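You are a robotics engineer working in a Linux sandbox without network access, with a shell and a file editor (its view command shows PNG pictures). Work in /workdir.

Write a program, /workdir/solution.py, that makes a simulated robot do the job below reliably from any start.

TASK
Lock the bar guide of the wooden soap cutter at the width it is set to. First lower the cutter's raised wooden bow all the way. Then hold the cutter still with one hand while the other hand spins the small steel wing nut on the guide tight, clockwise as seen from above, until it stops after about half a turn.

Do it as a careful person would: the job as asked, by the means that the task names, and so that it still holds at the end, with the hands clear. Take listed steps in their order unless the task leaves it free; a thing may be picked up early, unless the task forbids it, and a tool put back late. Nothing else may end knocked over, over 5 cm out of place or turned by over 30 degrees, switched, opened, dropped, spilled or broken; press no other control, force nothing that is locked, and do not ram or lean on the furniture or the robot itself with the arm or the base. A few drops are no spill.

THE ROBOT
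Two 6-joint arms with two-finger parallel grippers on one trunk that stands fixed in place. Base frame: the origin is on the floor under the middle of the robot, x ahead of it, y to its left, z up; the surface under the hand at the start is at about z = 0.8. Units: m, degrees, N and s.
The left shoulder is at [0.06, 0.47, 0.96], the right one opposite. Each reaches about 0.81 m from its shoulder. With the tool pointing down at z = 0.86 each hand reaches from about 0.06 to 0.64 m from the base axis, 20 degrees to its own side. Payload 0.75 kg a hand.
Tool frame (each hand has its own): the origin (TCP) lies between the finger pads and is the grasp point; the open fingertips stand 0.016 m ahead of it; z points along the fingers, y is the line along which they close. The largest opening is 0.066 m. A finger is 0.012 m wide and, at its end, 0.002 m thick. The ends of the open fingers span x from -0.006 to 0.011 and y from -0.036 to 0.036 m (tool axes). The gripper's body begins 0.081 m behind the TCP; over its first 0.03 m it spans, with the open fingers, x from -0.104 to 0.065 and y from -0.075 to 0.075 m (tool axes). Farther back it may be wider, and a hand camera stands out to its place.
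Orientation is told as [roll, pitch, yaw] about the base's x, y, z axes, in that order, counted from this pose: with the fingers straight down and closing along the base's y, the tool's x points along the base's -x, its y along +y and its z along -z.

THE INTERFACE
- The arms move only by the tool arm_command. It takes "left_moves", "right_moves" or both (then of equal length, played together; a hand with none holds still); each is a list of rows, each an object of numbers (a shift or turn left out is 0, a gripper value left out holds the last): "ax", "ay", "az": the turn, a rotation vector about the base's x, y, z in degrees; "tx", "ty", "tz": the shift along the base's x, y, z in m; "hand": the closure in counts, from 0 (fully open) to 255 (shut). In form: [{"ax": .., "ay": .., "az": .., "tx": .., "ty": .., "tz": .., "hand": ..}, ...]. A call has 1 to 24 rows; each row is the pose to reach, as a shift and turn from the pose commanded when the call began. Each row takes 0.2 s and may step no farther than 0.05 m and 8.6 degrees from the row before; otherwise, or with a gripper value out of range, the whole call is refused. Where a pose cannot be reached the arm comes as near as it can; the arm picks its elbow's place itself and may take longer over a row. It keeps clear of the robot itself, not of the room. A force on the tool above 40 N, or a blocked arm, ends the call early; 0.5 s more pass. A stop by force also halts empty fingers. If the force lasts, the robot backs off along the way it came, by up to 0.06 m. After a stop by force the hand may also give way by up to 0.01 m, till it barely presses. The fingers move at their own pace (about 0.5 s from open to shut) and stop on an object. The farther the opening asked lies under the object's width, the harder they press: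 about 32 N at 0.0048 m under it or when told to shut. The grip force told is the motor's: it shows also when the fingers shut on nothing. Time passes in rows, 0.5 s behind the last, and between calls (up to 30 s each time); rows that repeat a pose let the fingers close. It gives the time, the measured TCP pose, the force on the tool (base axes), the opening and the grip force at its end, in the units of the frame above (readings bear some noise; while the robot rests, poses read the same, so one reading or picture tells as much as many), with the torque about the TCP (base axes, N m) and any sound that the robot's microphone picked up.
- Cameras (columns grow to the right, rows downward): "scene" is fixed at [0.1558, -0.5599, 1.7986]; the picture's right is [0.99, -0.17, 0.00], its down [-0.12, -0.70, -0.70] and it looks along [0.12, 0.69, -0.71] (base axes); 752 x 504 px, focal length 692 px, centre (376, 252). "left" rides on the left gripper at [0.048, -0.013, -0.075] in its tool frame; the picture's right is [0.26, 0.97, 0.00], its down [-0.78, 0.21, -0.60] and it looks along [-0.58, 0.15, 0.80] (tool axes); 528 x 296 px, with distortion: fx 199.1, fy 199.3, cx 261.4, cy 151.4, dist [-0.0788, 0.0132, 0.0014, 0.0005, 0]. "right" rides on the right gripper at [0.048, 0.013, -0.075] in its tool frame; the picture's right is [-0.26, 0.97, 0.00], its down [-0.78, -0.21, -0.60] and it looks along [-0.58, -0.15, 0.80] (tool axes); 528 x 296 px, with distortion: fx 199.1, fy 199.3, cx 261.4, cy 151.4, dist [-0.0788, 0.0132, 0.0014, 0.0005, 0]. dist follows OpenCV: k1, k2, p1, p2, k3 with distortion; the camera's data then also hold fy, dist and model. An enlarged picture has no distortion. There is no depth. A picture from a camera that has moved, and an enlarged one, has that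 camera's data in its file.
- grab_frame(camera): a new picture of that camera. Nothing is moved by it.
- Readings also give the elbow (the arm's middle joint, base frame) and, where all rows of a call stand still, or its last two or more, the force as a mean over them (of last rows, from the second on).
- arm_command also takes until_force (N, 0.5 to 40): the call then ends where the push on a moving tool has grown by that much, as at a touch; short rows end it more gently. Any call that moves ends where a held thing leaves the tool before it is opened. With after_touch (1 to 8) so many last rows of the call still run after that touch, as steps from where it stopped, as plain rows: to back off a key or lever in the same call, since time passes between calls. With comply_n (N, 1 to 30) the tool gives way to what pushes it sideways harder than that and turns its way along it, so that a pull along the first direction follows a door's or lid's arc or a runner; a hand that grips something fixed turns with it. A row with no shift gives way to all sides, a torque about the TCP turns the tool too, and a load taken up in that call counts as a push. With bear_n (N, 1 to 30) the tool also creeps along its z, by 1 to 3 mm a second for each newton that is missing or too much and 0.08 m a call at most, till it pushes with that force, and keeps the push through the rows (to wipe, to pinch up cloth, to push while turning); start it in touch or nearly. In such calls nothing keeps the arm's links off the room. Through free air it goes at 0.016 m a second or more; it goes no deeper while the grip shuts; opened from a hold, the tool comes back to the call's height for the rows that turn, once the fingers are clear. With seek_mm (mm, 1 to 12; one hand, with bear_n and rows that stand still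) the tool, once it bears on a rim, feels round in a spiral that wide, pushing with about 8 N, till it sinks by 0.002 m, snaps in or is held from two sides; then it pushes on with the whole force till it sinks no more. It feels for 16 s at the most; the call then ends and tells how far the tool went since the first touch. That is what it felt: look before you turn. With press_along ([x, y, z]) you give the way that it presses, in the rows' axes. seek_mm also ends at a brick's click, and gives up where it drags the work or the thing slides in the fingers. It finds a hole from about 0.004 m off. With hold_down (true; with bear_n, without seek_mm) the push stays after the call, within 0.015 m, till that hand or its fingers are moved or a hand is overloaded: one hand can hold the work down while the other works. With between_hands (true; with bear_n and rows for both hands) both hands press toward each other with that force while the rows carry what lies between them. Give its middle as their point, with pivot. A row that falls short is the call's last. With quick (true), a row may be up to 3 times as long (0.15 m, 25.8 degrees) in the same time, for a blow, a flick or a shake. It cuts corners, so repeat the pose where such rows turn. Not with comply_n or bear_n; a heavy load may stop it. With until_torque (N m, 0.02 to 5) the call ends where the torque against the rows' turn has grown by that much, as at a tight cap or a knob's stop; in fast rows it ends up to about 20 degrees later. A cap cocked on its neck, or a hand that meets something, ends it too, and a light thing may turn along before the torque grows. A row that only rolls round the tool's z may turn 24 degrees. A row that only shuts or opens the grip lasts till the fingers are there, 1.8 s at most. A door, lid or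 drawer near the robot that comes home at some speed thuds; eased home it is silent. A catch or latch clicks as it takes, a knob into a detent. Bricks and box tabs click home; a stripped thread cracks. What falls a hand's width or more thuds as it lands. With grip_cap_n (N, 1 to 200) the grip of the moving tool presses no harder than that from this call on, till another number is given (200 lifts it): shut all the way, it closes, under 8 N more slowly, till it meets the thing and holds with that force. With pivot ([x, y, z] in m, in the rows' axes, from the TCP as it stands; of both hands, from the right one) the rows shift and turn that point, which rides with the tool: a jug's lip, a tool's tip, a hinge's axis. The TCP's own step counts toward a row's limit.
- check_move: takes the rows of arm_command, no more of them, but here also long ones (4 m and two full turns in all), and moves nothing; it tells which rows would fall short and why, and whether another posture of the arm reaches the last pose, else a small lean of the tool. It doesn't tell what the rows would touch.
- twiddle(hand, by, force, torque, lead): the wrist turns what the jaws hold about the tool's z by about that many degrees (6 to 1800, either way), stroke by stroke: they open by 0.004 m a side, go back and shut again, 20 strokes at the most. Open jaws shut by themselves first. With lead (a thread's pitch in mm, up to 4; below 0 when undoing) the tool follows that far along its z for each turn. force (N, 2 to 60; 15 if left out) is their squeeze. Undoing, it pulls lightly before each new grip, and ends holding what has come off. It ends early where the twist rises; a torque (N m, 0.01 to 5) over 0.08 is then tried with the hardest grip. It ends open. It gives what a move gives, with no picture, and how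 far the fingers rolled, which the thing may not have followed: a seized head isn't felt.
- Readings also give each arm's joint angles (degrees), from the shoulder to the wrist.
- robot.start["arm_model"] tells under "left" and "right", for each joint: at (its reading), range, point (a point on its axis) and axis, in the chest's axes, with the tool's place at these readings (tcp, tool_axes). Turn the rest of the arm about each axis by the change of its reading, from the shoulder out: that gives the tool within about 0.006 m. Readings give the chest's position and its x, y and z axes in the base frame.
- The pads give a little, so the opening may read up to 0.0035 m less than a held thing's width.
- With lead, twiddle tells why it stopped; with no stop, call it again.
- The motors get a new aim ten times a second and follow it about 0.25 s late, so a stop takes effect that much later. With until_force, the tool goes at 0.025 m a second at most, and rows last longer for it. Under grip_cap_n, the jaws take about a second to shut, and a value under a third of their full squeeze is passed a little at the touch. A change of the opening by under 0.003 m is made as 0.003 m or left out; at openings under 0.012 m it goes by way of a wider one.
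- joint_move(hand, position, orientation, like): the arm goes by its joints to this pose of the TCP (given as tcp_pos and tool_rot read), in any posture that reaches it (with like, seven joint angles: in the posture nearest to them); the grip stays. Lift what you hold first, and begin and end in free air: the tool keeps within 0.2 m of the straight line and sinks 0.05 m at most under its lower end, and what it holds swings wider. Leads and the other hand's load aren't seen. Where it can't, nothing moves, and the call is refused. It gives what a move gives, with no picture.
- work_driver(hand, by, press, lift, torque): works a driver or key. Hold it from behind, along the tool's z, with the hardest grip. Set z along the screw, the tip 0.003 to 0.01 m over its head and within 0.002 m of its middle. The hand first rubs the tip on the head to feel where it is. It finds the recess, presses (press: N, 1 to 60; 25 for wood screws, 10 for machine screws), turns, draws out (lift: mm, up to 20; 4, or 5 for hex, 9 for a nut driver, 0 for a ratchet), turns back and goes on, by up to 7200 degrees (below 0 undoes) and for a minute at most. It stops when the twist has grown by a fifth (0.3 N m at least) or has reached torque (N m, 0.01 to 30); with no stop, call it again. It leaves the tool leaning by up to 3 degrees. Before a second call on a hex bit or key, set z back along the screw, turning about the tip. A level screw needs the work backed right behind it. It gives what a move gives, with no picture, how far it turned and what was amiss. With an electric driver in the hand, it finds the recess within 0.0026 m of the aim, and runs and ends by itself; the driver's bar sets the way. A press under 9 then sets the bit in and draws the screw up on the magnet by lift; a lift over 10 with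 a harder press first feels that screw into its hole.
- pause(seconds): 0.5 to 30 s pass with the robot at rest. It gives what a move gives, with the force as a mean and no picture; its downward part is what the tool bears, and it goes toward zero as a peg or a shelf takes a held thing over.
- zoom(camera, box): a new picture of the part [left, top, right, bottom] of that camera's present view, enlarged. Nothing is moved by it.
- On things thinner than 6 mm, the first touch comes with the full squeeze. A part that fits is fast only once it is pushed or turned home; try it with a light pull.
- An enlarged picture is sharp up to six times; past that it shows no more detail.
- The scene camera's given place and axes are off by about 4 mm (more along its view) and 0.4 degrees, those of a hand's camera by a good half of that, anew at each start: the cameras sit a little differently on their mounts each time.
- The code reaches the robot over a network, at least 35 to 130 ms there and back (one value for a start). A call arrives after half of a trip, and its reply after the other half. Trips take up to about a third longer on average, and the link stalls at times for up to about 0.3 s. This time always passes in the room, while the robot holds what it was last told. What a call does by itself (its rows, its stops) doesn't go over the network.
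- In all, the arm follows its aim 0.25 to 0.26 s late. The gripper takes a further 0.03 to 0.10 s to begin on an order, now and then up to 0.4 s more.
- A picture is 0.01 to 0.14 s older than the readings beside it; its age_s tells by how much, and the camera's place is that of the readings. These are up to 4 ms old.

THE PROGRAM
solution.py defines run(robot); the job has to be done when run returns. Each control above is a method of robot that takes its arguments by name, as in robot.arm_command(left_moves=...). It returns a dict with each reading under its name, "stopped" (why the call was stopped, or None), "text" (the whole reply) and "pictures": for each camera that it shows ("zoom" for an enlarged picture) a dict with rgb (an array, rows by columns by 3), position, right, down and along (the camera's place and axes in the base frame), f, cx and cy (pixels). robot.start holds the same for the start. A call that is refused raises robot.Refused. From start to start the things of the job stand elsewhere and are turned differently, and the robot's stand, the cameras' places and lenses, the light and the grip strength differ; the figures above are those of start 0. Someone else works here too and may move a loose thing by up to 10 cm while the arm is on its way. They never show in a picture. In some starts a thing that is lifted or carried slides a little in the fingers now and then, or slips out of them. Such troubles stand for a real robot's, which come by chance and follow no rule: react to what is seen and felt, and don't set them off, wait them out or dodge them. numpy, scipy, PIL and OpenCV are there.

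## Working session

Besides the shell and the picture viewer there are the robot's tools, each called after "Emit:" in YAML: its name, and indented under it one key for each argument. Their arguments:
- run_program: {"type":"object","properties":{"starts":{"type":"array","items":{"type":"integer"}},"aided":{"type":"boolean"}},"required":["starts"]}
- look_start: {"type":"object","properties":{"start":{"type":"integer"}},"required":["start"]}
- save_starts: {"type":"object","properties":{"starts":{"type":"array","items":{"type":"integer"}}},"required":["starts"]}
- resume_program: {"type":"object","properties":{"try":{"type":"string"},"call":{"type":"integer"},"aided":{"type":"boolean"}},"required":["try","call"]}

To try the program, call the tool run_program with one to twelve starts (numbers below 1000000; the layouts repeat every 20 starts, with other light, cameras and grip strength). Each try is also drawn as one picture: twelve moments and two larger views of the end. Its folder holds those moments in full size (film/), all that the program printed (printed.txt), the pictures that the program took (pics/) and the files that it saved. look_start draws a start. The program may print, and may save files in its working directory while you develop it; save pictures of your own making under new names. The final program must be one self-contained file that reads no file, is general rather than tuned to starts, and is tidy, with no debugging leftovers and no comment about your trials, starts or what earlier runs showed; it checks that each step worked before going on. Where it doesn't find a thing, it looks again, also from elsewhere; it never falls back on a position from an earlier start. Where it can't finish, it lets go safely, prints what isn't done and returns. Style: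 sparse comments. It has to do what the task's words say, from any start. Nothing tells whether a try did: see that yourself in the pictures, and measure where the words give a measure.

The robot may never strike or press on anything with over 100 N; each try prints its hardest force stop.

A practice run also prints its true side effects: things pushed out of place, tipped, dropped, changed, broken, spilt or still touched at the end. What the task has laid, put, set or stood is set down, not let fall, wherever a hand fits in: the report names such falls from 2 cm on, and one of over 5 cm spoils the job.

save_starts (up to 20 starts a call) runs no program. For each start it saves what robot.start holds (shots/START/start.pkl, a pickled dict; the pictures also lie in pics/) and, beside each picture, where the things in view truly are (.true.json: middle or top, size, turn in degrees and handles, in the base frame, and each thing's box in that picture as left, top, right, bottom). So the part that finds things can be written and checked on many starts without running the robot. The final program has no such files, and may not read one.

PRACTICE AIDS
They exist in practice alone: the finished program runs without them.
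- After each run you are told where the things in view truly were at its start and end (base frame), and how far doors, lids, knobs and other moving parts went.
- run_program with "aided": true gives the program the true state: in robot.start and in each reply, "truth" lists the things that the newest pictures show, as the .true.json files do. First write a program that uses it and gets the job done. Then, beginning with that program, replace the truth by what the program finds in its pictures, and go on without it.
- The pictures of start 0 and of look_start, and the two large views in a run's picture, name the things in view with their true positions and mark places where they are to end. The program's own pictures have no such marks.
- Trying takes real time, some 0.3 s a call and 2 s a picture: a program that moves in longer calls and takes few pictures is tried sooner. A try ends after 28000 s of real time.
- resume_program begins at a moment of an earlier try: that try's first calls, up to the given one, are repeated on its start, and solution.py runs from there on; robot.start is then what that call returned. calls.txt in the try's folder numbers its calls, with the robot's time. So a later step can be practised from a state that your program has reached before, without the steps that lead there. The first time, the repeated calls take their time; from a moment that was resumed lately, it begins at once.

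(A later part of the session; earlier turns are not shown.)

```bash
cd /workdir/dev; cat p4_plan.py p5_job.py
```

```text
# ---------------------------------------------------------------- planning

FINGERTIP = np.array([4, 0, 11]) * MM
RUN_UP = 11.0
LOOKOUT = 0.06
CLUTTER = TABLE + 0.135


def tool_axes(cutter, pitch, lean, roll):
    return cutter.axes @ spin(X, pitch) @ spin(Y, lean) @ spin(Z, roll) @ DOWN


def push_pose(cutter, stance, bow):
    """The shut fingers' tip on the top of the bow's beam. A stance: place along the beam, pitch, lean, roll."""
    along, *angles = np.moveaxis(stance, -1, 0)
    axes = tool_axes(cutter, *angles)
    across = 0.012 * axes[..., 2] @ cutter.axes[:, 0]
    on_beam = np.stack([across, along, 0 * along + HALVES[BEAM, 2] + 0.005], -1) @ LEANS[BEAM].T + CENTRES[BEAM]
    return Pose(cutter.point(HINGE + (on_beam - HINGE) @ turn(-bow * X).T) - axes @ FINGERTIP, axes)


def push_path(cutter, first, last, bows):
    shares = np.clip(np.asarray(bows) / max(cutter.bow, 20), 0, 1)
    return [push_pose(cutter, last + share * (first - last), bow) for share, bow in zip(shares, bows)]


def plan_push(arm, cutter, along):
    """Merit, first and last stance of the best way for this arm to push the bow down at this place."""
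    lasts = grid([along], range(-70, 71, 10), range(-70, 71, 10), range(-180, 180, 30))
    # The tip creeps outward along the beam, so that friction helps the bow round.
    firsts = lasts + [0.02, 0, 0, 0]
    ready = push_pose(cutter, firsts, cutter.bow + RUN_UP)
    lookout = backed_off(ready, LOOKOUT)

    def merits(bow, pose, *others):
        face = cutter.axes @ turn(-bow * X) @ LEANS[BEAM]
        across, _, outward = np.moveaxis(pose.axes[..., 2] @ face, -1, 0)
        skew = np.degrees(np.arctan2(np.maximum(outward + 0.26, 0), np.abs(across)))
        joints = np.array([arm.joints(p) for p in (pose, *others)])
        free = (joint_room(joints).min(0) > 0) & (clearance(replace(cutter, bow=bow), pose) > 0.03)
        free &= lowest_point(pose) > CLUTTER
        return np.where(free, np.minimum(ease(joints).min(0), 22) - 0.15 * skew, -np.inf)

    early = merits(cutter.bow, push_pose(cutter, firsts, cutter.bow), ready, lookout)
    early += 12 * np.minimum(arm.sight(cutter, lookout), 0.6)
    early[(clearance(cutter, ready, 0) < 0.015) | (lowest_point(ready) < CLUTTER)] = -np.inf
    late = merits(0, push_pose(cutter, lasts, 0)) - 0.02 * np.abs(lasts[:, 1:3]).sum(1) - 100 * along
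    first, last = grid(np.argsort(-early)[:200], np.argsort(-late)[:1000]).astype(int).T
    merit = early[first] + late[last] - 0.04 * norm(lasts[last] - lasts[first])
    best = np.argsort(-merit)[:1500]
    merit, first, last = merit[best], firsts[first[best]], lasts[last[best]]
    bows = np.linspace(cutter.bow, 0, 6)
    path = push_path(cutter, first, last, bows)
    merit += 0.5 * np.min([merits(bow, pose) for bow, pose in zip(bows[1:], path[1:])], 0)
    merit[np.abs(np.diff([arm.joints(pose) for pose in path], axis=0)).max((0, 2)) > 40] = -np.inf
    return merit.max(), first[merit.argmax()], last[merit.argmax()]


def fence_pose(cutter, stance):
    """The tool astride the fence. A stance: place along the fence, pitch, lean, roll."""
    along, *angles = np.moveaxis(stance, -1, 0)
    place = np.multiply.outer(along, X) + CENTRES[FENCE] + (HALVES[FENCE, 2] - 0.012) * Z
    return Pose(cutter.point(place), tool_axes(cutter, *angles))


def plan_hold(arm, cutter):
    stances = grid((-0.095, -0.075, -0.055, -0.035), range(-15, 16, 5), range(-55, 11, 5), (0, 180))
    poses = fence_pose(cutter, stances)
    joints = np.array([arm.joints(poses), arm.joints(backed_off(poses, LOOKOUT))])
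    merit = (np.minimum(ease(joints).min(0), 22) - 0.8 * np.abs(stances[:, 1]) - 0.1 * np.abs(stances[:, 2] + 10)
             - 40 * stances[:, 0] + 8 * np.minimum(arm.sight(cutter, backed_off(poses, 0.04)), 0.6))
    merit[(joint_room(joints).min(0) < 0) | (clearance(cutter, poses) < 0.015)] = -np.inf
    return merit.max(), stances[merit.argmax()]


def nut_pose(cutter, pitch, lean, roll):
    """The tool over the nut, which lies on its roll axis; at a roll of the wings' angle the pads face them."""
    axes = tool_axes(cutter, pitch, lean, roll)
    slant = norm(np.cross(axes[..., 2], cutter.axes[:, 2]))
    return Pose(cutter.point(NUT + np.multiply.outer(0.004 * slant, Z)) - 0.0115 * axes[..., 2], axes)


def plan_nut(arm, cutter):
    """Merit, pitch and lean of the most upright stance in which the hand can roll freely over the nut."""
    stances = grid(range(-36, 37, 3), range(0, 43, 2))
    poses = nut_pose(cutter, stances[:, :1], stances[:, 1:], np.arange(0, 360, 20.0))
    joints = np.array([arm.joints(poses), arm.joints(backed_off(poses, LOOKOUT))])[:, :, 0] * [1, 1, 1, 1, 1, 0]
    merit = np.minimum(ease(joints[0]), 14) + 0.5 * np.minimum(ease(joints).min(0), 24) - 0.8 * norm(stances)
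    merit[(joint_room(joints).min(0) < 0) | (clearance(cutter, poses).min(1) < 0.012)] = -np.inf
    return merit.max(), stances[merit.argmax()]


def route(arm, cutter, goal):
    """Poses from the arm's aim to the goal, by its joints, and arched as far as the cutter needs."""
    shares = np.linspace(0, 1, 25)[1:, None]
    start, end = arm.joints(arm.aim), arm.joints(goal)
    straight = pose_for(arm.shoulder, start + shares * (end - start))
    best = None
    for arch in (0, 0.03, 0.06, 0.1, 0.14):
        path = Pose(straight.place + arch * np.sin(np.pi * shares) ** 0.7 * Z, straight.axes)
        if best is not None and joint_room(arm.joints(path)).min() < 0:
            break
        gaps = clearance(cutter, path, arm.opening)
        best = path
        if gaps.min() > min(0.05, gaps[0] - 0.002, gaps[-1] - 0.002):
            break
    return [Pose(*pair) for pair in zip(*best)][1::2]


# ---------------------------------------------------------------- the job

PARKS = [(0.28, 0.42, 1.15), (0.2, 0.62, 1.12), (0.24, 0.25, 1.17)]
NUT_OPENING = 0.024
HOVER = 0.025
HALF_TURN = 180.0


def anchored(cutter, seen, tcp):
    """The cutter as it stands, shifted to where it lies for a hand that has seen it so."""
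    return replace(cutter, origin=tcp - cutter.axes @ seen.axes.T @ (tcp - seen.origin))


def apart(one, other):
    return norm(one.corners()[~IN_BOW] - other.corners()[~IN_BOW]).max()


class Job:
    def __init__(self, robot):
        self.robot = robot
        self.arms = [Arm(robot, side) for side in ("left", "right")]
        self.cutter = None
        self.busy = []  # the arms that are out at the cutter, each with the opening that lets go
        self.pushes = 0
        self.first_wings = None
        self.turned = 0.0
        self.tight = False

    # ---- finding

    def park(self, arm, place=PARKS[0]):
        goal = Pose(np.array(place) * [1, np.sign(arm.shoulder[1]), 1], DOWN)
        arm.move(route(arm, self.cutter, goal) if self.cutter else [goal], OPEN, step=0.04, swing=8)
        arm.move_by_joints(goal)

    def withdraw(self):
        while self.busy:
            arm, opening = self.busy.pop()
            arm.play([arm.aim] * 3, opening)
            arm.play([raised(arm.aim, 0.07)])
            self.park(arm)

    def look(self):
        """The cutter as the scene camera sees it, or None."""
        found = search(View(self.robot.grab_frame(camera="scene")["pictures"]["scene"]), self.cutter)
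        return found if found and found.support > 0.5 and found.edges > 100 else None

    def look_from(self, arm):
        """The cutter as a raised hand's camera sees it, or None."""
        view = arm.view()
        found = search(view, self.cutter)
        found = found and fit_from_hand(view, found, arm.pose.place)
        if not found or found.support < 0.5 or found.edges < 100:
            return None
        level = found.moved(np.degrees(np.cross(found.axes[:, 2], Z)), about=view.eye)
        return level.moved(shift=(TABLE - level.origin[2]) * Z)

    def find(self):
        """Find the cutter and its bow, with the arms elsewhere and by their own cameras if need be."""
        for count, place in enumerate(PARKS):
            for arm in self.arms if count or not self.cutter else ():
                self.park(arm, place)
            found = self.look()
            if found and found.bow_edges > 30:
                self.cutter = found
                return
        found = best_of(filter(None, map(self.look_from, self.arms)))
        if not found or found.bow_edges < 30:
            raise Setback("the cutter is not to be seen")
        self.cutter = found

    def see(self, arm, guess):
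        seen = fit_from_hand(arm.view(), guess, arm.pose.place)
        if seen.support < 0.3 or seen.edges < 20:
            raise Setback(f"the {arm.side} hand doesn't see the cutter where it was")
        return seen

    def see_nut(self, arm, guess):
        seen, wings, quality = fit_nut(arm.close_view(guess.point(NUT)), guess)
        if quality < 0.4:
            raise Setback("the wing nut is not to be seen")
        return seen, wings

    # ---- reaching

    def approach(self, arm, pose, opening):
        """Go to a lookout before the pose and see the cutter from there."""
        self.busy.append((arm, opening))
        arm.move(route(arm, self.cutter, backed_off(pose, LOOKOUT)), opening, step=0.04, swing=8)
        found = self.look()
        if found and apart(found, self.cutter) > 0.02:
            self.cutter = replace(found, bow=self.cutter.bow)
            raise Setback("the cutter has been moved")
        return self.see(arm, self.cutter)

    def reach(self, arm, seen, goal_of, locate, slack):
        """Bring the tool to its goal as the hand's camera shows it; the slack is in the cutter's axes."""
        free_trail = arm.trail
        for count in range(12):
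            goal = goal_of(seen)
            miss = (goal.place - arm.pose.place) @ seen.axes
            if count and np.abs(miss / slack).max() < 0.9 + 0.1 * count:
                return seen
            arm.move([arm.aim_for(goal)])
            if norm(arm.trail - free_trail) > 0.035:
                break
            seen = locate(arm, seen)
        raise Setback(f"the {arm.side} hand doesn't get to its place")

    # ---- the bow

    def bow_is_down(self):
        return self.cutter.bow < 0.4 + 0.4 * self.pushes

    def lower_bow(self):
        plans = [(*plan_push(arm, self.cutter, along), arm) for arm in self.arms for along in (-0.06, -0.035, -0.01)]
        merit, first, last, arm = max(plans, key=lambda plan: plan[0])
        if merit == -np.inf:
            raise Setback("the bow is out of reach")
        bows = np.linspace(self.cutter.bow + RUN_UP, 3, int(self.cutter.bow / 8) + 3)
        seen = self.approach(arm, push_pose(self.cutter, first, bows[0]), 0)
        cutter = anchored(self.cutter, seen, arm.pose.place)
        for bow in [bows[0], *bows]:
            arm.move([arm.aim_for(push_path(cutter, first, last, [bow])[0])], step=0.012)
            if norm(arm.trail) > 0.06:
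                raise Setback("the bow doesn't give way")
            new = fit_from_hand(arm.view(), replace(seen, bow=min(bow, self.cutter.bow)), arm.pose.place, reach=0)
            shift = anchored(self.cutter, new, arm.pose.place).origin - cutter.origin
            if new.support > 0.45 and new.edges > 50 and norm(shift) < 0.015:
                seen, cutter = new, cutter.moved(shift=0.6 * shift)
        self.press_home(arm)
        self.pushes += 1
        self.withdraw()

    def press_home(self, arm):
        """Lower the aim till the push clearly exceeds the joints' friction."""
        start = arm.trail[2]
        for _ in range(14):
            arm.move([raised(arm.aim, -0.005)], step=0.003)
            if arm.force[2] > 14 or arm.trail[2] > start + 0.035:
                break

    # ---- the guide

    def hold(self, arm):
        merit, stance = plan_hold(arm, self.cutter)
        if merit == -np.inf:
            raise Setback("the cutter's fence is out of reach")
        seen = self.approach(arm, fence_pose(self.cutter, stance), OPEN)
        seen = self.reach(arm, seen, lambda c: backed_off(fence_pose(c, stance), 0.035), self.see, 0.008)
        self.reach(arm, seen, lambda c: fence_pose(c, stance), self.see, np.array([5, 1.5, 3]) * MM)
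        arm.move([arm.aim] * 3, 0, grip_cap_n=20)
        self.check_hold(arm, arm.reply)

    def check_hold(self, arm, reply):
        arm.read(reply)
        if abs(arm.opening - 2 * HALVES[FENCE, 1]) > 0.005:
            raise Setback("the hand has no hold of the cutter's fence")

    def measure_turn(self, arm, guess):
        """See the nut from above and bring the count of its turn up to date."""
        seen, wings = self.see_nut(arm, self.see(arm, guess))
        if self.first_wings is None:
            self.first_wings = wings
        self.turned += centred(self.first_wings - wings - self.turned, HALF_TURN)
        return seen, wings

    def tighten(self, arm, holder):
        merit, stance = plan_nut(arm, self.cutter)
        if merit == -np.inf:
            raise Setback("the wing nut is out of reach")

        def unwound(wings):
            """Of the two rolls that face the wings, the one that leaves the wrist more room to turn."""
            def room(roll):
                twist = arm.joints(nut_pose(self.cutter, *stance, roll))[5]
                return (twist > LOWEST[5] + 5, -twist)
            return max(wings, wings + HALF_TURN, key=room)

        def hover(seen, roll):
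            def goal_of(c):
                return backed_off(nut_pose(c, *stance, roll), HOVER)
            if abs(arm.joints(goal_of(seen))[5] - arm.roll) > 30:
                arm.move(route(arm, self.cutter, arm.aim_for(goal_of(seen))))
            return self.reach(arm, seen, goal_of, self.see, 0.004)

        roll = unwound(90)
        seen = hover(self.approach(arm, nut_pose(self.cutter, *stance, roll), NUT_OPENING), roll)
        seen, wings = self.measure_turn(arm, seen)
        for _ in range(6):
            roll, before = unwound(wings), self.turned
            seen = self.see_nut(arm, hover(seen, roll))[0]
            self.reach(arm, seen, lambda c: nut_pose(c, *stance, roll), lambda *a: self.see_nut(*a)[0],
                       np.array([1.7, 1.7, 3]) * MM)
            self.check_hold(holder, arm.reply)
            felt = self.stroke(arm)
            seen, wings = self.measure_turn(arm, seen)
            signs = (felt, abs(centred(self.turned, HALF_TURN)) < 6, self.turned - before < 5)
            if self.turned > 120 and sum(signs) >= 2:
                self.tight = True
                return
        raise Setback("the wing nut hasn't come to a stop")

    def stroke(self, arm):
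        """Pinch the nut, roll it clockwise, let go and rise; tells whether its stop was felt."""
        arm.move([arm.aim] * 3, 0, grip_cap_n=10)
        if not 0.0015 < arm.opening < 0.02:
            raise Setback("the fingers have missed the wing nut")
        held, start = arm.aim, arm.roll
        # The fingers roll on by a good 45 degrees before they bear hard on the wings.
        angle = min(max(HALF_TURN - self.turned, 0) + 56, HIGHEST[5] - start)
        for _ in range(4):
            path = [rolled(held, a) for a in np.arange(angle, arm.roll - start, -5.9)[::-1]]
            stop = arm.play(path or [arm.aim], swing=8, until_torque=0.2) or ""
            if "left the tool" not in stop:
                break
        angle = arm.roll - start
        self.turned += np.clip(angle - 30, 0, HALF_TURN)
        if stop and "torque" not in stop:
            raise Setback(stop)
        arm.move([rolled(held, angle)] * 3, NUT_OPENING)
        arm.move([backed_off(arm.aim, HOVER + 0.015)])
        return bool(stop)

    def lock_guide(self):
        holder, turner = self.arms if self.cutter.axes[1, 0] < 0 else self.arms[::-1]
        self.hold(holder)
        self.tighten(turner, holder)
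        self.withdraw()

    # ---- the whole

    def undone(self):
        bow = self.cutter is not None and self.bow_is_down()
        return ["lowering the bow"] * (not bow) + ["tightening the wing nut"] * (not self.tight)

    def work(self):
        for _ in range(6):
            try:
                self.withdraw()
                self.find()
                if not self.bow_is_down():
                    self.lower_bow()
                elif not self.tight:
                    self.lock_guide()
                else:
                    return
            except (Setback, self.robot.Refused) as why:
                print("Setback:", why)


def run(robot):
    job = Job(robot)
    job.work()
    try:
        job.withdraw()
    except (Setback, robot.Refused) as why:
        print("The hands may not be clear:", why)
    print("Not done: " + " and ".join(job.undone()) if job.undone() else "The bow is down and the wing nut is tight.")
```

```bash
cd /workdir; cat dev/hooks.py; cat dev/sm.sh; ls runs | tail -30; ls runs/016_start12; cat runs/016_start12/log.txt | cut -c1-220 | tail -90
```

```text
# development hooks: logs against the truth, keeps pictures
import numpy as np, pickle, lib, dbg, base, cv2, inspect
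np.set_printoptions(precision=1,suppress=True,linewidth=190)
kept=[]; raw=[]; nuts=[]; last={}
LOG=[]
def print(*a): LOG.append(' '.join(map(str,a)))
def T():
    r=last.get('r')
    if not r or not r.get('truth'): return {}
    last.setdefault('T',{}).update(base.truth(r)); return last['T']
def ts():
    t=T(); c=t.get('wooden soap cutter',{})
    return f"| bow {t.get('cutter bow',{}).get('now')} nut {t.get('wing nut',{}).get('now')} c {c.get('centre',[0,0])[:2]} {c.get('yaw')}"
def wrap(o,name,after):
    f=getattr(o,name); f=getattr(f,'orig',f)
    def g(*a,**k):
        r=f(*a,**k); after(r,*a,**k); return r
    g.orig=f; setattr(o,name,g)
def who():
    return [f.function for f in inspect.stack()[2:8] if f.filename.endswith('lib.py') and f.function not in ('move','<lambda>','work','run')][:2]
def install(robot):
    import builtins
    lib.print=lambda *a:(print(*a),builtins.print(*a))
    LOG.clear(); kept.clear(); raw.clear(); nuts.clear(); last.clear()
    def vinit(r,self,picture,correction=0.0): self.picture=dict(picture,position=self.eye)
    wrap(lib.View,'__init__',vinit)
    def read(r,self,reply): last['r']=reply
    wrap(lib.Arm,'read',read)
    wrap(lib.Arm,'__init__',lambda r,self,*a:print('mount',self.side,self.mount*1000))
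    def fitted(c,view,*a,**k):
        w=who()
        raw.append((w,view.picture,c)); kept.append(dbg.draw(lib,view.picture,c,1,f'{len(kept)} {w[0]}'))
        if c is not None: print(f'  [{len(kept)-1}] {w[0]} o',c.origin*1000,'rot',lib.turn_vector(c.axes),f'bow {c.bow:.1f} s {c.support:.2f} n {c.edges} nb {c.bow_edges}')
    wrap(lib,'search',fitted); wrap(lib,'fit_from_hand',fitted)
    def nut(r,view,guess):
        c,a,q=r; now=T().get('wing nut',{}).get('now')
        print(f'  [{len(kept)}] NUT shift',(c.origin-guess.origin)@c.axes*1000,f'wings {a} q {q:.2f}','err %.1f'%lib.centred(a-70.5-now,180) if now is not None else '')
        g=view.picture['rgb'].copy(); d=lib.turn(a*lib.Z)@lib.X*0.013
        for p in np.vstack([lib.ring(11,47.5,24)[0],lib.ring(2.6,67.5,8)[0],np.linspace(-d,d,9)+0.063*lib.Z]):
            u=view.project(c.point(p))+.5; cv2.circle(g,(int(u[0]),int(u[1])),1,(0,255,0),-1)
        cv2.putText(g,f'{len(kept)} {now} q{q:.2f}',(4,16),0,0.55,(255,255,0),1); kept.append(g); nuts.append((view.picture,guess,now))
    wrap(lib,'fit_nut',nut)
    def play(stop,arm,poses,*a,**k):
        r=arm.reply; s=arm.side; w=who()
        print(s[0].upper(),'/'.join(w),'t',r['time'],'p',arm.pose.place*1000,'tr',arm.trail*1000,'f',np.array(r[s+'_wrist_force']),'w %.1f q3 %.0f q7 %.0f'%(arm.opening*1000,r[s+'_joint angles'][3],arm.roll),ts(),(stop or '')[:70],[l for l in r['text'].split('\n') if 'sound' in l or 'heard' in l] or '')
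    wrap(lib.Arm,'play',play)
    def reach(seen,job,arm,old,goal_of,*a):
        print('   reached',(goal_of(seen).place-arm.pose.place)@seen.axes*1000)
    wrap(lib.Job,'reach',reach)
    wrap(lib.Job,'measure_turn',lambda r,job,*a:print('   TURNED',job.turned))
    wrap(lib,'plan_nut',lambda r,*a:print('plan nut',r)); wrap(lib,'plan_hold',lambda r,*a:print('plan hold',r))
    wrap(lib,'plan_push',lambda r,arm,c,al:r[0]>0 and print('plan push',arm.side,al,round(r[0],1),r[1][1:],r[2][1:]))
def save():
    open('log.txt','w').write('\n'.join(LOG)+'\n')
    for i in range(0,len(kept),20): dbg.sheet(kept[i:i+20],4,f'fits{i//20}.png',(480,269))
    pickle.dump(nuts,open('nuts.pkl','wb'))
# short account of a run
grep -h "Setback\|TURNED\|reached\|stroke/\|plan nut\|Not done\|The bow is\|Error\|Traceback" $1/log.txt | cut -c1-${2:-200}
010_start7
011_start13
011_start2
011_start4
011_start6
012_start13
013_start13
013_start7
014_start13
014_start2
014_start4
014_start6
015_start0
015_start1
015_start10
015_start11
015_start3
015_start5
015_start8
015_start9
016_start12
016_start14
016_start15
016_start16
016_start17
016_start18
016_start19
016_start23
016_start24
016_start26
calls.txt
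film
film.png
fits0.png
fits1.png
fits2.png
log.txt
nuts.pkl
pics
printed.txt
solution.py
L press_home/lower_bow t 40.1 p [333.1  77.2 971.3] tr [-0.9 -0.1  3.3] f [ 1.8 -1.  10. ] w 0.0 q3 108 q7 -45 | bow -0.0 nut 180.0 c [0.38, 0.15] -89.0  
L press_home/lower_bow t 41.1 p [334.1  74.9 969.6] tr [ 0.1 -2.4  6.6] f [ 1.4 -3.8 10.3] w 0.0 q3 108 q7 -44 | bow -0.0 nut 180.0 c [0.38, 0.15] -89.0  
L press_home/lower_bow t 42.1 p [334.5  74.1 968.8] tr [ 0.5 -3.2 10.8] f [ 2.9 -1.4 16.4] w 0.0 q3 108 q7 -43 | bow -0.0 nut 180.0 c [0.38, 0.15] -89.0  
L withdraw/lower_bow t 43.3 p [334.5  74.1 968.7] tr [ 0.5 -3.2 10.7] f [ 1.6  0.  15.9] w 0.0 q3 108 q7 -43 | bow -0.0 nut 180.0 c [0.38, 0.15] -89.0  
L withdraw/lower_bow t 45.0 p [ 333.5   78.  1003.2] tr [ -0.5   0.7 -24.8] f [ -1.3  -0.7 -11.4] w 0.0 q3 102 q7 -55 | bow -0.0 nut 180.0 c [0.38, 0.152] -89.0  
L park/withdraw t 48.0 p [ 283.5  415.6 1138.2] tr [  3.5  -4.4 -11.8] f [ 1.2 -1.5 -9.2] w 66.0 q3 97 q7 -13 | bow -0.0 nut 180.0 c [0.38, 0.152] -89.0  
  [15] look o [400.5  -3.2 800. ] rot [  0.4   0.  -89.5] bow 0.1 s 0.82 n 403 nb 125
plan hold (np.float64(30.200000000000003), array([ -0.1,   0. , -10. ,   0. ]))
L approach/hold t 54.5 p [446.8 327.7 961. ] tr [-4.9  1.7 -3.7] f [-14.2   5.6  -2.2] w 66.0 q3 95 q7 76 | bow -0.0 nut 180.0 c [0.38, 0.152] -89.0  
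  [16] look o [400.5  -3.2 799.9] rot [  0.3   0.1 -89.5] bow 0.1 s 0.84 n 414 nb 122
  [17] see o [400.6  -9.9 811. ] rot [ -1.9   0.1 -87.3] bow 0.2 s 0.86 n 302 nb 94
L reach/hold t 58.3 p [446.3 318.9 945.1] tr [-1.3  0.3 -0.4] f [ 3.7 -0.7  6.8] w 66.0 q3 98 q7 76 | bow -0.0 nut 180.0 c [0.38, 0.152] -89.0  
  [18] see o [401.2  -8.7 811. ] rot [ -1.9   0.1 -87.2] bow 0.2 s 0.88 n 238 nb 89
   reached [-2.8 -3.5 -3.2]
L reach/hold t 59.8 p [444.3 316.1 908.4] tr [0.9 1.7 0.4] f [2.  0.4 6.8] w 66.0 q3 101 q7 76 | bow -0.0 nut 180.0 c [0.38, 0.152] -89.0  
  [19] see o [403.1  -7.7 810.3] rot [ -2.    0.1 -86.9] bow 0.2 s 0.84 n 194 nb 51
   reached [-0.  -1.3 -1.9]
L hold/lock_guide t 63.0 p [443.2 315.7 905.6] tr [-0.2  1.3 -2.4] f [-4.6  1.3  3.5] w 15.8 q3 102 q7 76 | bow -0.0 nut 180.0 c [0.38, 0.152] -90.0  
plan nut (np.float64(15.266873708001008), array([ 6., 12.]))
R approach/tighten t 69.0 p [391.2 -23.7 919. ] tr [-1.6 -5.  -9.9] f [-10.5 -13.6  -1.5] w 24.2 q3 66 q7 -129 | bow -0.0 nut 180.0 c [0.38, 0.152] -90.0  
  [20] look o [400.   -3.1 800.2] rot [  0.3   0.1 -89.8] bow 0.1 s 0.88 n 384 nb 112
  [21] see o [423.9  -4.8 798.3] rot [  4.8  -5.5 -87.2] bow 2.7 s 0.36 n 58 nb 20
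R reach/hover t 73.3 p [411.5  -9.  898. ] tr [ 0.3 -1.9 -4.1] f [1.6 2.4 6.2] w 24.2 q3 67 q7 -130 | bow -0.0 nut 180.0 c [0.38, 0.152] -90.0  
  [22] see o [424.   -5.5 799.5] rot [  0.9  -4.7 -85. ] bow 2.9 s 0.37 n 59 nb 11
   reached [ 0.8  3.  -3.9]
  [23] see o [424.7  -5.7 800. ] rot [  0.6  -5.  -84.7] bow 2.7 s 0.38 n 61 nb 12
  [24] NUT shift [ 3.3 -7.5  1.2] wings 43.5 q 0.22 err -27.0
Setback: the wing nut is not to be seen
R withdraw t 75.8 p [411.3  -8.9 897. ] tr [ 0.1 -1.8 -5.1] f [1.9 1.1 4.5] w 24.2 q3 67 q7 -130 | bow -0.0 nut 180.0 c [0.38, 0.152] -90.0  
R withdraw t 77.5 p [410.7 -10.  939.8] tr [ -0.5  -2.9 -32.3] f [-1.1  0.2 -8. ] w 24.2 q3 59 q7 -131 | bow -0.0 nut 180.0 c [0.38, 0.152] -90.0  
R park/withdraw t 83.0 p [ 286.3 -417.3 1143.3] tr [ 6.3  2.7 -6.7] f [9.6 2.1 6.6] w 65.4 q3 95 q7 13 | bow -0.0 nut 180.0 c [0.38, 0.152] -90.0  
L withdraw t 85.4 p [443.1 315.7 905.3] tr [-0.3  1.3 -2.7] f [-0.4 -0.7  3.7] w 66.0 q3 102 q7 76 | bow -0.0 nut 180.0 c [0.38, 0.152] -90.0  
L withdraw t 87.0 p [439.5 316.3 956.8] tr [ -3.9   1.9 -21.2] f [-0.7  0.5 -9.8] w 66.0 q3 95 q7 74 | bow -0.0 nut 180.0 c [0.38, 0.152] -90.0  
L park/withdraw t 90.0 p [ 285.6  414.3 1141.7] tr [ 5.6 -5.7 -8.3] f [ 9.2 -2.6  4. ] w 66.0 q3 96 q7 -13 | bow -0.0 nut 180.0 c [0.38, 0.152] -90.0  
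  [25] look o [400.   -2.9 799.8] rot [  0.4   0.  -89.8] bow 0.1 s 0.82 n 404 nb 124
plan hold (np.float64(30.200000000000003), array([ -0.1,   0. , -10. ,   0. ]))
L approach/hold t 96.8 p [448.7 327.1 958.3] tr [-4.3  1.1 -6.3] f [-12.9   3.8  -1.6] w 66.0 q3 95 q7 76 | bow -0.0 nut 180.0 c [0.38, 0.152] -90.0  
  [26] look o [400.1  -3.1 800.2] rot [  0.3   0.1 -89.8] bow -0.0 s 0.85 n 416 nb 119
  [27] see o [400.5  -9.9 810.8] rot [ -1.9   0.2 -87.5] bow 0.2 s 0.88 n 311 nb 101
L reach/hold t 101.0 p [449.1 319.9 947.4] tr [ 0.7  1.  -0.7] f [3.3 0.6 6.3] w 66.0 q3 97 q7 76 | bow -0.0 nut 180.0 c [0.38, 0.152] -90.0  
  [28] see o [400.6  -8.6 810.9] rot [ -1.8   0.1 -87.5] bow 0.4 s 0.87 n 238 nb 86
   reached [-1.7 -5.2 -5.4]
L reach/hold t 102.3 p [443.9 314.6 906.7] tr [ 1.4  1.  -1.7] f [ 4.2 -0.8  7. ] w 66.0 q3 101 q7 76 | bow -0.0 nut 180.0 c [0.38, 0.152] -90.0  
  [29] see o [402.9  -7.2 809.9] rot [ -2.    0.2 -87.2] bow 0.3 s 0.85 n 197 nb 52
   reached [-1.7  0.5 -0.7]
L hold/lock_guide t 105.6 p [443.2 313.9 903.9] tr [ 0.7  0.3 -4.5] f [ 4.7 -0.6  8.5] w 15.8 q3 102 q7 76 | bow -0.0 nut 180.0 c [0.38, 0.152] -90.0  
plan nut (np.float64(15.266873708001008), array([ 6., 12.]))
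R approach/tighten t 111.3 p [390.2 -20.3 920.2] tr [-2.  -1.9 -8.5] f [-11.2 -15.5  -1.6] w 24.5 q3 66 q7 -128 | bow -0.0 nut 180.0 c [0.38, 0.152] -90.0  
  [30] look o [400.1  -3.1 800.1] rot [  0.3   0.1 -89.8] bow 0.0 s 0.86 n 371 nb 102
  [31] see o [427.   -2.5 796.4] rot [  2.7  -3.2 -84.7] bow 3.5 s 0.42 n 63 nb 10
R reach/hover t 115.2 p [414.   -8.9 891.4] tr [-5.7 -0.7 -8.1] f [-12.7 -15.2  -0.6] w 24.5 q3 63 q7 -135 | bow -0.0 nut 180.0 c [0.38, 0.152] -90.0  
  [32] see o [429.3  -5.8 800.1] rot [  1.8  -4.3 -81.7] bow 1.6 s 0.41 n 60 nb 16
R reach/hover t 116.3 p [422.3 -11.  894.5] tr [-3.3  0.  -8.3] f [-14.1 -17.6  -2.3] w 24.5 q3 61 q7 -138 | bow -0.0 nut 180.0 c [0.38, 0.152] -90.0  
  [33] see o [428.3  -6.1 797.9] rot [  3.3  -4.7 -83. ] bow 2.1 s 0.35 n 57 nb 18
R reach/hover t 117.4 p [419.5 -15.7 879.1] tr [ -0.8  -2.5 -21.4] f [12.5 15.6  0.1] w 24.5 q3 64 q7 -137 | bow -0.0 nut 180.0 c [0.38, 0.152] -90.0  
  [34] see o [385.5  -9.4 809.5] rot [ -7.6   3.2 -83.9] bow 2.1 s 0.33 n 66 nb 3
R reach/hover t 118.8 p [392.3 -10.7 916.2] tr [-2.3 -1.1 -9.6] f [-13.8 -18.   -3.8] w 24.5 q3 56 q7 -136 | bow -0.0 nut 180.0 c [0.38, 0.152] -90.0  
  [35] see o [396.8  -8.5 799. ] rot [ -0.7  -4.8 -83.5] bow -0.4 s 0.71 n 137 nb 31
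R reach/hover t 120.0 p [389.5 -12.8 875.9] tr [ -2.1  -3.  -27.7] f [14.7 19.6 -2.6] w 24.5 q3 64 q7 -133 | bow -0.0 nut 180.0 c [0.38, 0.152] -90.0  
  [36] see o [393.2  -6.4 798.4] rot [  1.   -4.2 -84.1] bow -0.1 s 0.78 n 120 nb 16
R reach/hover t 121.3 p [385.9 -10.7 895.6] tr [ -0.6  -2.5 -25.2] f [14.7 19.4 -0.5] w 24.5 q3 68 q7 -132 | bow -0.0 nut 180.0 c [0.38, 0.152] -90.0  
  [37] see o [394.3  -6.5 799.4] rot [  1.1  -4.5 -84.3] bow -0.3 s 0.75 n 125 nb 27
   reached [ 0.3 -0.9 -1.4]
  [38] see o [394.2  -6.5 799.3] rot [  1.2  -4.4 -84.3] bow -0.4 s 0.73 n 120 nb 23
  [39] NUT shift [-1.3 -0.4 -0.4] wings 72.0 q 0.75 err 1.5
   TURNED 0.0
R reach/hover t 123.7 p [384.7 -11.2 892.5] tr [ -0.4  -3.7 -26.3] f [14.8 18.9 -0.9] w 24.5 q3 69 q7 -113 | bow -0.0 nut 180.0 c [0.38, 0.152] -90.0  
  [40] see o [393.6  -3.8 798.7] rot [  0.7  -4.2 -84.4] bow 0.1 s 0.84 n 137 nb 52
   reached [-2.9  0.8  1.1]
  [41] NUT shift [ 1.4 -0.4  0.6] wings 72.0 q 0.71 err 1.5
R reach/tighten t 125.8 p [386.7  -6.2 888.1] tr [-2.  -4.7 -8. ] f [-11.  -15.   -0.3] w 24.5 q3 69 q7 -113 | bow -0.0 nut 180.0 c [0.38, 0.152] -90.0  
  [42] NUT shift [-0.2 -0.   0.1] wings 70.5 q 0.70 err 0.0
R reach/tighten t 127.7 p [387.2  -3.9 869.7] tr [-3.1 -3.7 -8.3] f [-12.  -16.4  -0.5] w 24.5 q3 68 q7 -113 | bow -0.0 nut 180.0 c [0.38, 0.152] -90.0  
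  [43] NUT shift [-1.1 -1.3 -1.1] wings 73.5 q 0.66 err 3.0
   reached [ 0.1 -0.4 -1. ]
R stroke/tighten t 131.0 p [387.9  -5.5 869.1] tr [-2.4 -5.3 -8.9] f [-10.  -13.9   2.7] w 10.2 q3 68 q7 -113 | bow -0.0 nut 180.0 c [0.38, 0.152] -90.0  
R stroke/tighten t 143.3 p [389.   -6.  868.2] tr [0. 0. 0.] f [-2.3 -5.   0.3] w 12.4 q3 67 q7 97 | bow -0.0 nut -0.0 c [0.381, 0.153] -89.0 stopped in row 14 (right hand): the torque grew by the amount asked; t 
R stroke/tighten t 144.6 p [388.7  -2.2 869. ] tr [-1.6 -2.  -9. ] f [ 0.   0.1 -3.8] w 24.2 q3 67 q7 97 | bow -0.0 nut 0.0 c [0.381, 0.153] -89.0  
R stroke/tighten t 145.8 p [383.7  -9.1 901.1] tr [ -0.7  -0.8 -15.6] f [-0.8  0.1 -7.2] w 24.2 q3 67 q7 97 | bow -0.0 nut 0.0 c [0.381, 0.153] -89.0  
  [44] see o [394.3  -5.5 799.3] rot [  0.6  -3.5 -84.5] bow -1.2 s 0.86 n 101 nb 26
  [45] NUT shift [ 0.1  0.4 -0.9] wings 69.0 q 0.69 err -1.5
   TURNED 183.0
R withdraw/lock_guide t 148.1 p [384.   -8.7 902.5] tr [ -0.4  -0.4 -14.2] f [ 1.2  1.  -7. ] w 24.2 q3 66 q7 97 | bow -0.0 nut 0.0 c [0.381, 0.153] -89.0  
R withdraw/lock_guide t 149.8 p [385.4  -6.6 968.4] tr [  1.    1.7 -18.3] f [ 0.3 -0.4 -7.1] w 24.2 q3 56 q7 97 | bow -0.0 nut 0.0 c [0.381, 0.153] -89.0  
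R park/withdraw t 154.3 p [ 287.9 -416.9 1158.9] tr [7.9 3.1 8.9] f [9.4 3.4 7.8] w 66.0 q3 91 q7 13 | bow -0.0 nut 0.0 c [0.381, 0.153] -89.0  
L withdraw/lock_guide t 156.5 p [443.6 314.3 903.9] tr [ 1.1  0.7 -4.5] f [-0.5 -1.  -1. ] w 65.7 q3 102 q7 76 | bow -0.0 nut 0.0 c [0.381, 0.153] -89.0  
L withdraw/lock_guide t 158.1 p [441.9 315.1 959.5] tr [ -0.6   1.5 -18.9] f [-0.9 -1.  -9.1] w 65.7 q3 95 q7 74 | bow -0.0 nut 0.0 c [0.381, 0.153] -89.0  
L park/withdraw t 161.2 p [ 286.2  417.2 1144.5] tr [ 6.2 -2.8 -5.5] f [ 4.9 -0.9 -2.7] w 65.7 q3 95 q7 -13 | bow -0.0 nut 0.0 c [0.381, 0.153] -89.0  
  [46] look o [401.1  -2.2 799.8] rot [  0.4   0.  -89.6] bow 0.0 s 0.81 n 397 nb 122
The bow is down and the wing nut is tight.
```

View /workdir/runs/016_start12/fits1.png

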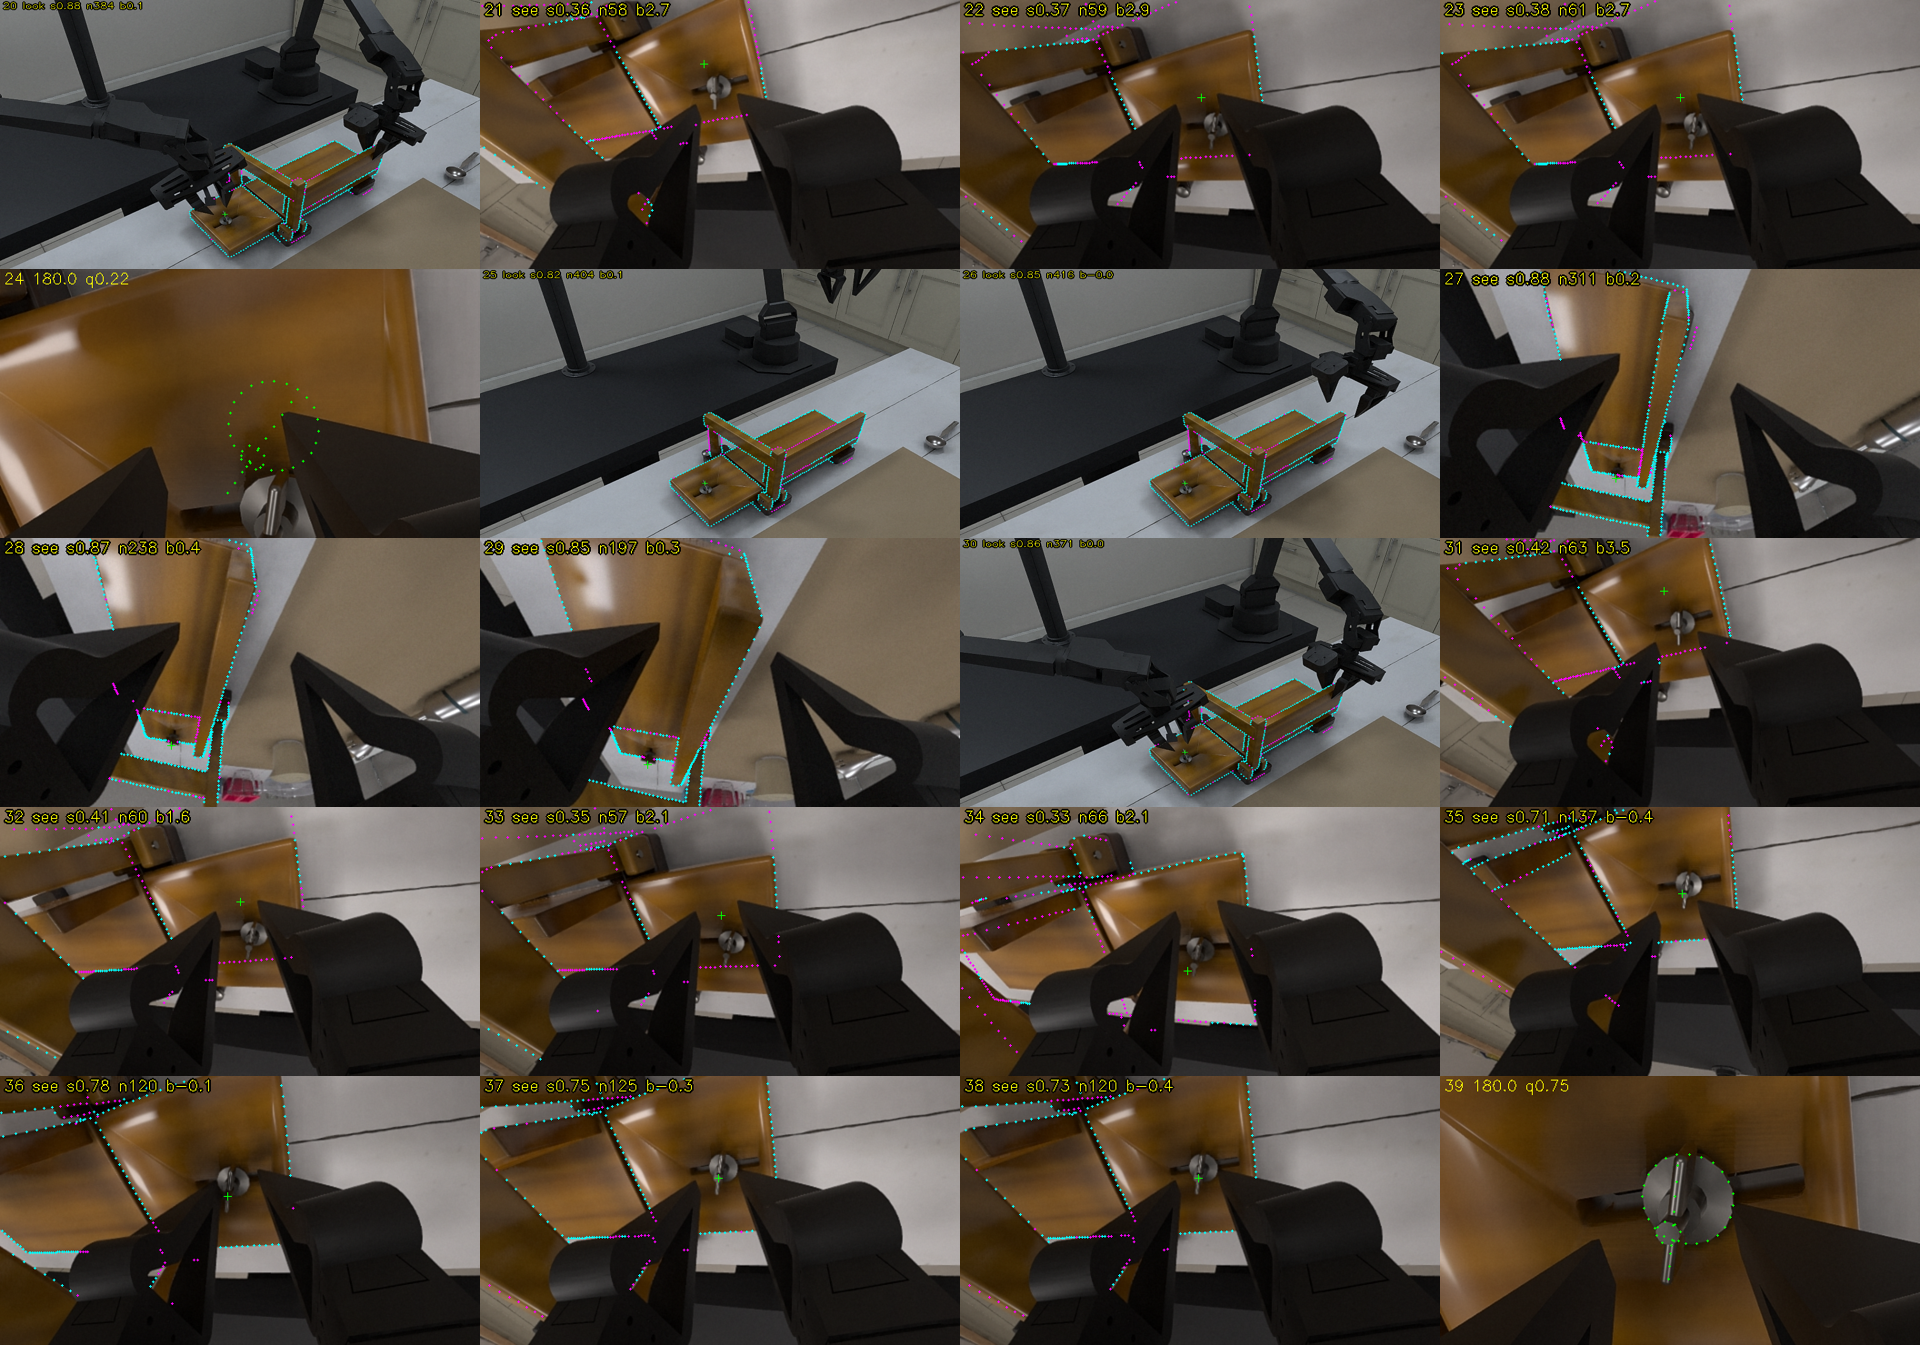

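```bash
cd /workdir; ls runs/016_start12/pics | head -80; cat runs/016_start12/calls.txt | head -20; du -sh runs; df -h . | tail -1; nproc; cat dev/dbg.py dev/base.py
```

```text
000_left.json
000_left.png
000_right.json
000_right.png
000_scene.json
000_scene.png
006_scene.json
006_scene.png
009_scene.json
009_scene.png
010_left.json
010_left.png
012_left.json
012_left.png
014_left.json
014_left.png
017_left.json
017_left.png
019_left.json
019_left.png
021_left.json
021_left.png
023_left.json
023_left.png
026_left.json
026_left.png
028_left.json
028_left.png
030_left.json
030_left.png
032_left.json
032_left.png
035_left.json
035_left.png
037_left.json
037_left.png
051_scene.json
051_scene.png
054_scene.json
054_scene.png
055_left.json
055_left.png
057_left.json
057_left.png
060_left.json
060_left.png
064_scene.json
064_scene.png
065_right.json
065_right.png
067_right.json
067_right.png
068_right.json
068_right.png
069_right.json
069_right.png
070_zoom.json
070_zoom.png
082_scene.json
082_scene.png
085_scene.json
085_scene.png
086_left.json
086_left.png
088_left.json
088_left.png
091_left.json
091_left.png
095_scene.json
095_scene.png
096_right.json
096_right.png
098_right.json
098_right.png
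100_right.json
100_right.png
103_right.json
103_right.png
105_right.json
105_right.png
1 2.0 s arm_command
2 2.8 s joint_move
3 5.4 s arm_command
4 6.3 s joint_move
5 6.4 s grab_frame
6 15.9 s arm_command
7 16.0 s grab_frame
8 18.0 s grab_frame
9 19.8 s arm_command
10 19.9 s grab_frame
11 20.8 s arm_command
12 20.9 s grab_frame
13 22.2 s arm_command
14 22.3 s grab_frame
15 23.6 s arm_command
16 23.7 s grab_frame
17 24.8 s arm_command
18 24.9 s grab_frame
19 26.2 s arm_command
20 26.3 s grab_frame
1.7G	runs
/dev/vda        252G  3.4G   78G   5% /
2
import numpy as np, cv2, pickle, json
from PIL import Image
def draw(M,pic,c,scale=1,text=''):
    v=M.View(pic); g=cv2.resize(pic['rgb'],None,fx=scale,fy=scale,interpolation=cv2.INTER_CUBIC)
    if c is not None:
        P,_,off,w,parts=M.find_edges(v,c,4)
        for u,o,ww in zip((v.project(P)+0.5)*scale,off,w):
            cv2.circle(g,(int(u[0]),int(u[1])),1,(0,255,255) if abs(o)<1.3 and ww>0.3 else (255,0,255),-1)
        u=(v.project(c.point(np.array([0,0,0.0685])))+0.5)*scale; cv2.drawMarker(g,(int(u[0]),int(u[1])),(0,255,0),0,8)
        text+=f' s{c.support:.2f} n{c.edges} b{c.bow:.1f}'
    cv2.putText(g,text,(4,16),0,0.55,(0,0,0),3); cv2.putText(g,text,(4,16),0,0.55,(255,255,0),1)
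    return g
def sheet(ims,n,path,size=None):
    w,h=size or ims[0].shape[1::-1]
    im=Image.new('RGB',(w*n,h*((len(ims)+n-1)//n)))
    for i,g in enumerate(ims): im.paste(Image.fromarray(g).resize((w,h)),(w*(i%n),h*(i//n)))
    im.save(path)
import numpy as np, pickle
from scipy.spatial.transform import Rotation as Ro
np.set_printoptions(precision=4,suppress=True,linewidth=170)
DOWN=np.diag([-1.,1,-1])
def rot(ax,deg): return Ro.from_rotvec(np.array(ax,float)/np.linalg.norm(ax)*np.radians(deg)).as_matrix()
def rv(R): return Ro.from_matrix(R).as_rotvec(degrees=True)
def toolR(rpy): return Ro.from_euler('xyz',rpy,degrees=True).as_matrix()@DOWN
def cutter_pose(T):
    n=np.array(T['wing nut']['pivot']); y=T['wooden soap cutter']['yaw']
    return rot([0,0,1],y), np.array([n[0],n[1],0.8])
def truth(r): return {t['name']:t for t in r['truth']}
class Arm:
    def __init__(s,robot,side):
        s.robot,s.side=robot,side; s.take(robot.start); s.cp,s.cR=s.p.copy(),s.R.copy()
    def take(s,r):
        s.r=r; s.p=np.array(r[s.side+'_tcp_pos']); s.R=toolR(r[s.side+'_tool_rot']); s.f=np.array(r[s.side+'_wrist_force']); s.tq=np.array(r[s.side+'_torque']); s.w=r[s.side+'_grip_width']; s.q=np.array(r[s.side+'_joint angles'])
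    def rows(s,poses,hand=None,**kw):
        for i in range(0,len(poses),24):
            rows=[]
            for p,R in poses[i:i+24]:
                d=p-s.cp; a=rv(R@s.cR.T)
                row=dict(tx=d[0],ty=d[1],tz=d[2],ax=a[0],ay=a[1],az=a[2])
                if hand is not None: row['hand']=hand
                rows.append({k:float(v) for k,v in row.items()})
            r=s.robot.arm_command(**{s.side+'_moves':rows},**kw); s.take(r); s.cp,s.cR=p.copy(),R.copy()
            if r['stopped']: print('STOPPED',r['stopped']); break
        return r
    def go(s,p,R=None,step=0.03,turn=7,hand=None,rest=0,**kw):
        R=s.cR if R is None else R; p=np.array(p,float)
        a=rv(R@s.cR.T); n=int(max(1,np.ceil(np.linalg.norm(p-s.cp)/step),np.ceil(np.linalg.norm(a)/turn)))
        P=[(s.cp+(p-s.cp)*k/n,Ro.from_rotvec(a*k/n,degrees=True).as_matrix()@s.cR) for k in range(1,n+1)]
        return s.rows(P+[P[-1]]*rest,hand,**kw)
    def show(s,tag=''):
        print(tag,s.side,'t',s.r['time'],'p',s.p,'err',np.round((s.p-s.cp)*1000,1),np.round(rv(s.R@s.cR.T),1),'f',s.f,'tq',s.tq,'w',s.w,'q',s.q)
```

```bash
cd /workdir; cat runs/016_start12/pics/065_right.json; head -8 runs/016_start12/log.txt | cut -c1-200; grep -c "see o\|lower_bow o" runs/016_start12/log.txt; ls runs/016_start12/pics/*_left.png runs/016_start12/pics/*_right.png | wc -l; grep -c NUT runs/016_start12/log.txt
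```

```text
{"position": [0.4322, -0.049, 0.9951], "right": [-0.2312, -0.9502, -0.2091], "down": [-0.8343, 0.0831, 0.5451], "along": [-0.5006, 0.3004, -0.8118], "f": 199.1, "cx": 261.4, "cy": 151.4, "fy": 199.3, "dist": [-0.0788, 0.0132, 0.0014, 0.0005, 0], "model": "radial", "age_s": 0.047}mount left [1.  0.2 0. ]
mount right [ 3.  -0.8 -5.2]
L park/find t 2.0 p [ 288.8  419.8 1153.7] tr [ 8.8 -0.2  3.7] f [13.2 -3.4  9.5] w 66.0 q3 93 q7 -12 | bow 68.0 nut 180.0 c [0.38, 0.15] -89.0  
R park/find t 5.4 p [ 284.1 -418.1 1158.9] tr [4.1 1.9 8.9] f [8.7 2.6 7.5] w 66.0 q3 92 q7 13 | bow 68.0 nut 180.0 c [0.38, 0.15] -89.0  
  [0] look o [401.9  -4.5 800. ] rot [  0.3   0.  -89.2] bow 67.9 s 0.85 n 411 nb 148
plan push left -0.06 62.1 [ 20. -60. 120.] [  0. -40. 120.]
plan push left -0.035 55.7 [ 20. -60.  90.] [  0. -40.  90.]
plan push right -0.06 20.7 [50. 70. 60.] [-20.  60.  90.]
32
40
6
```

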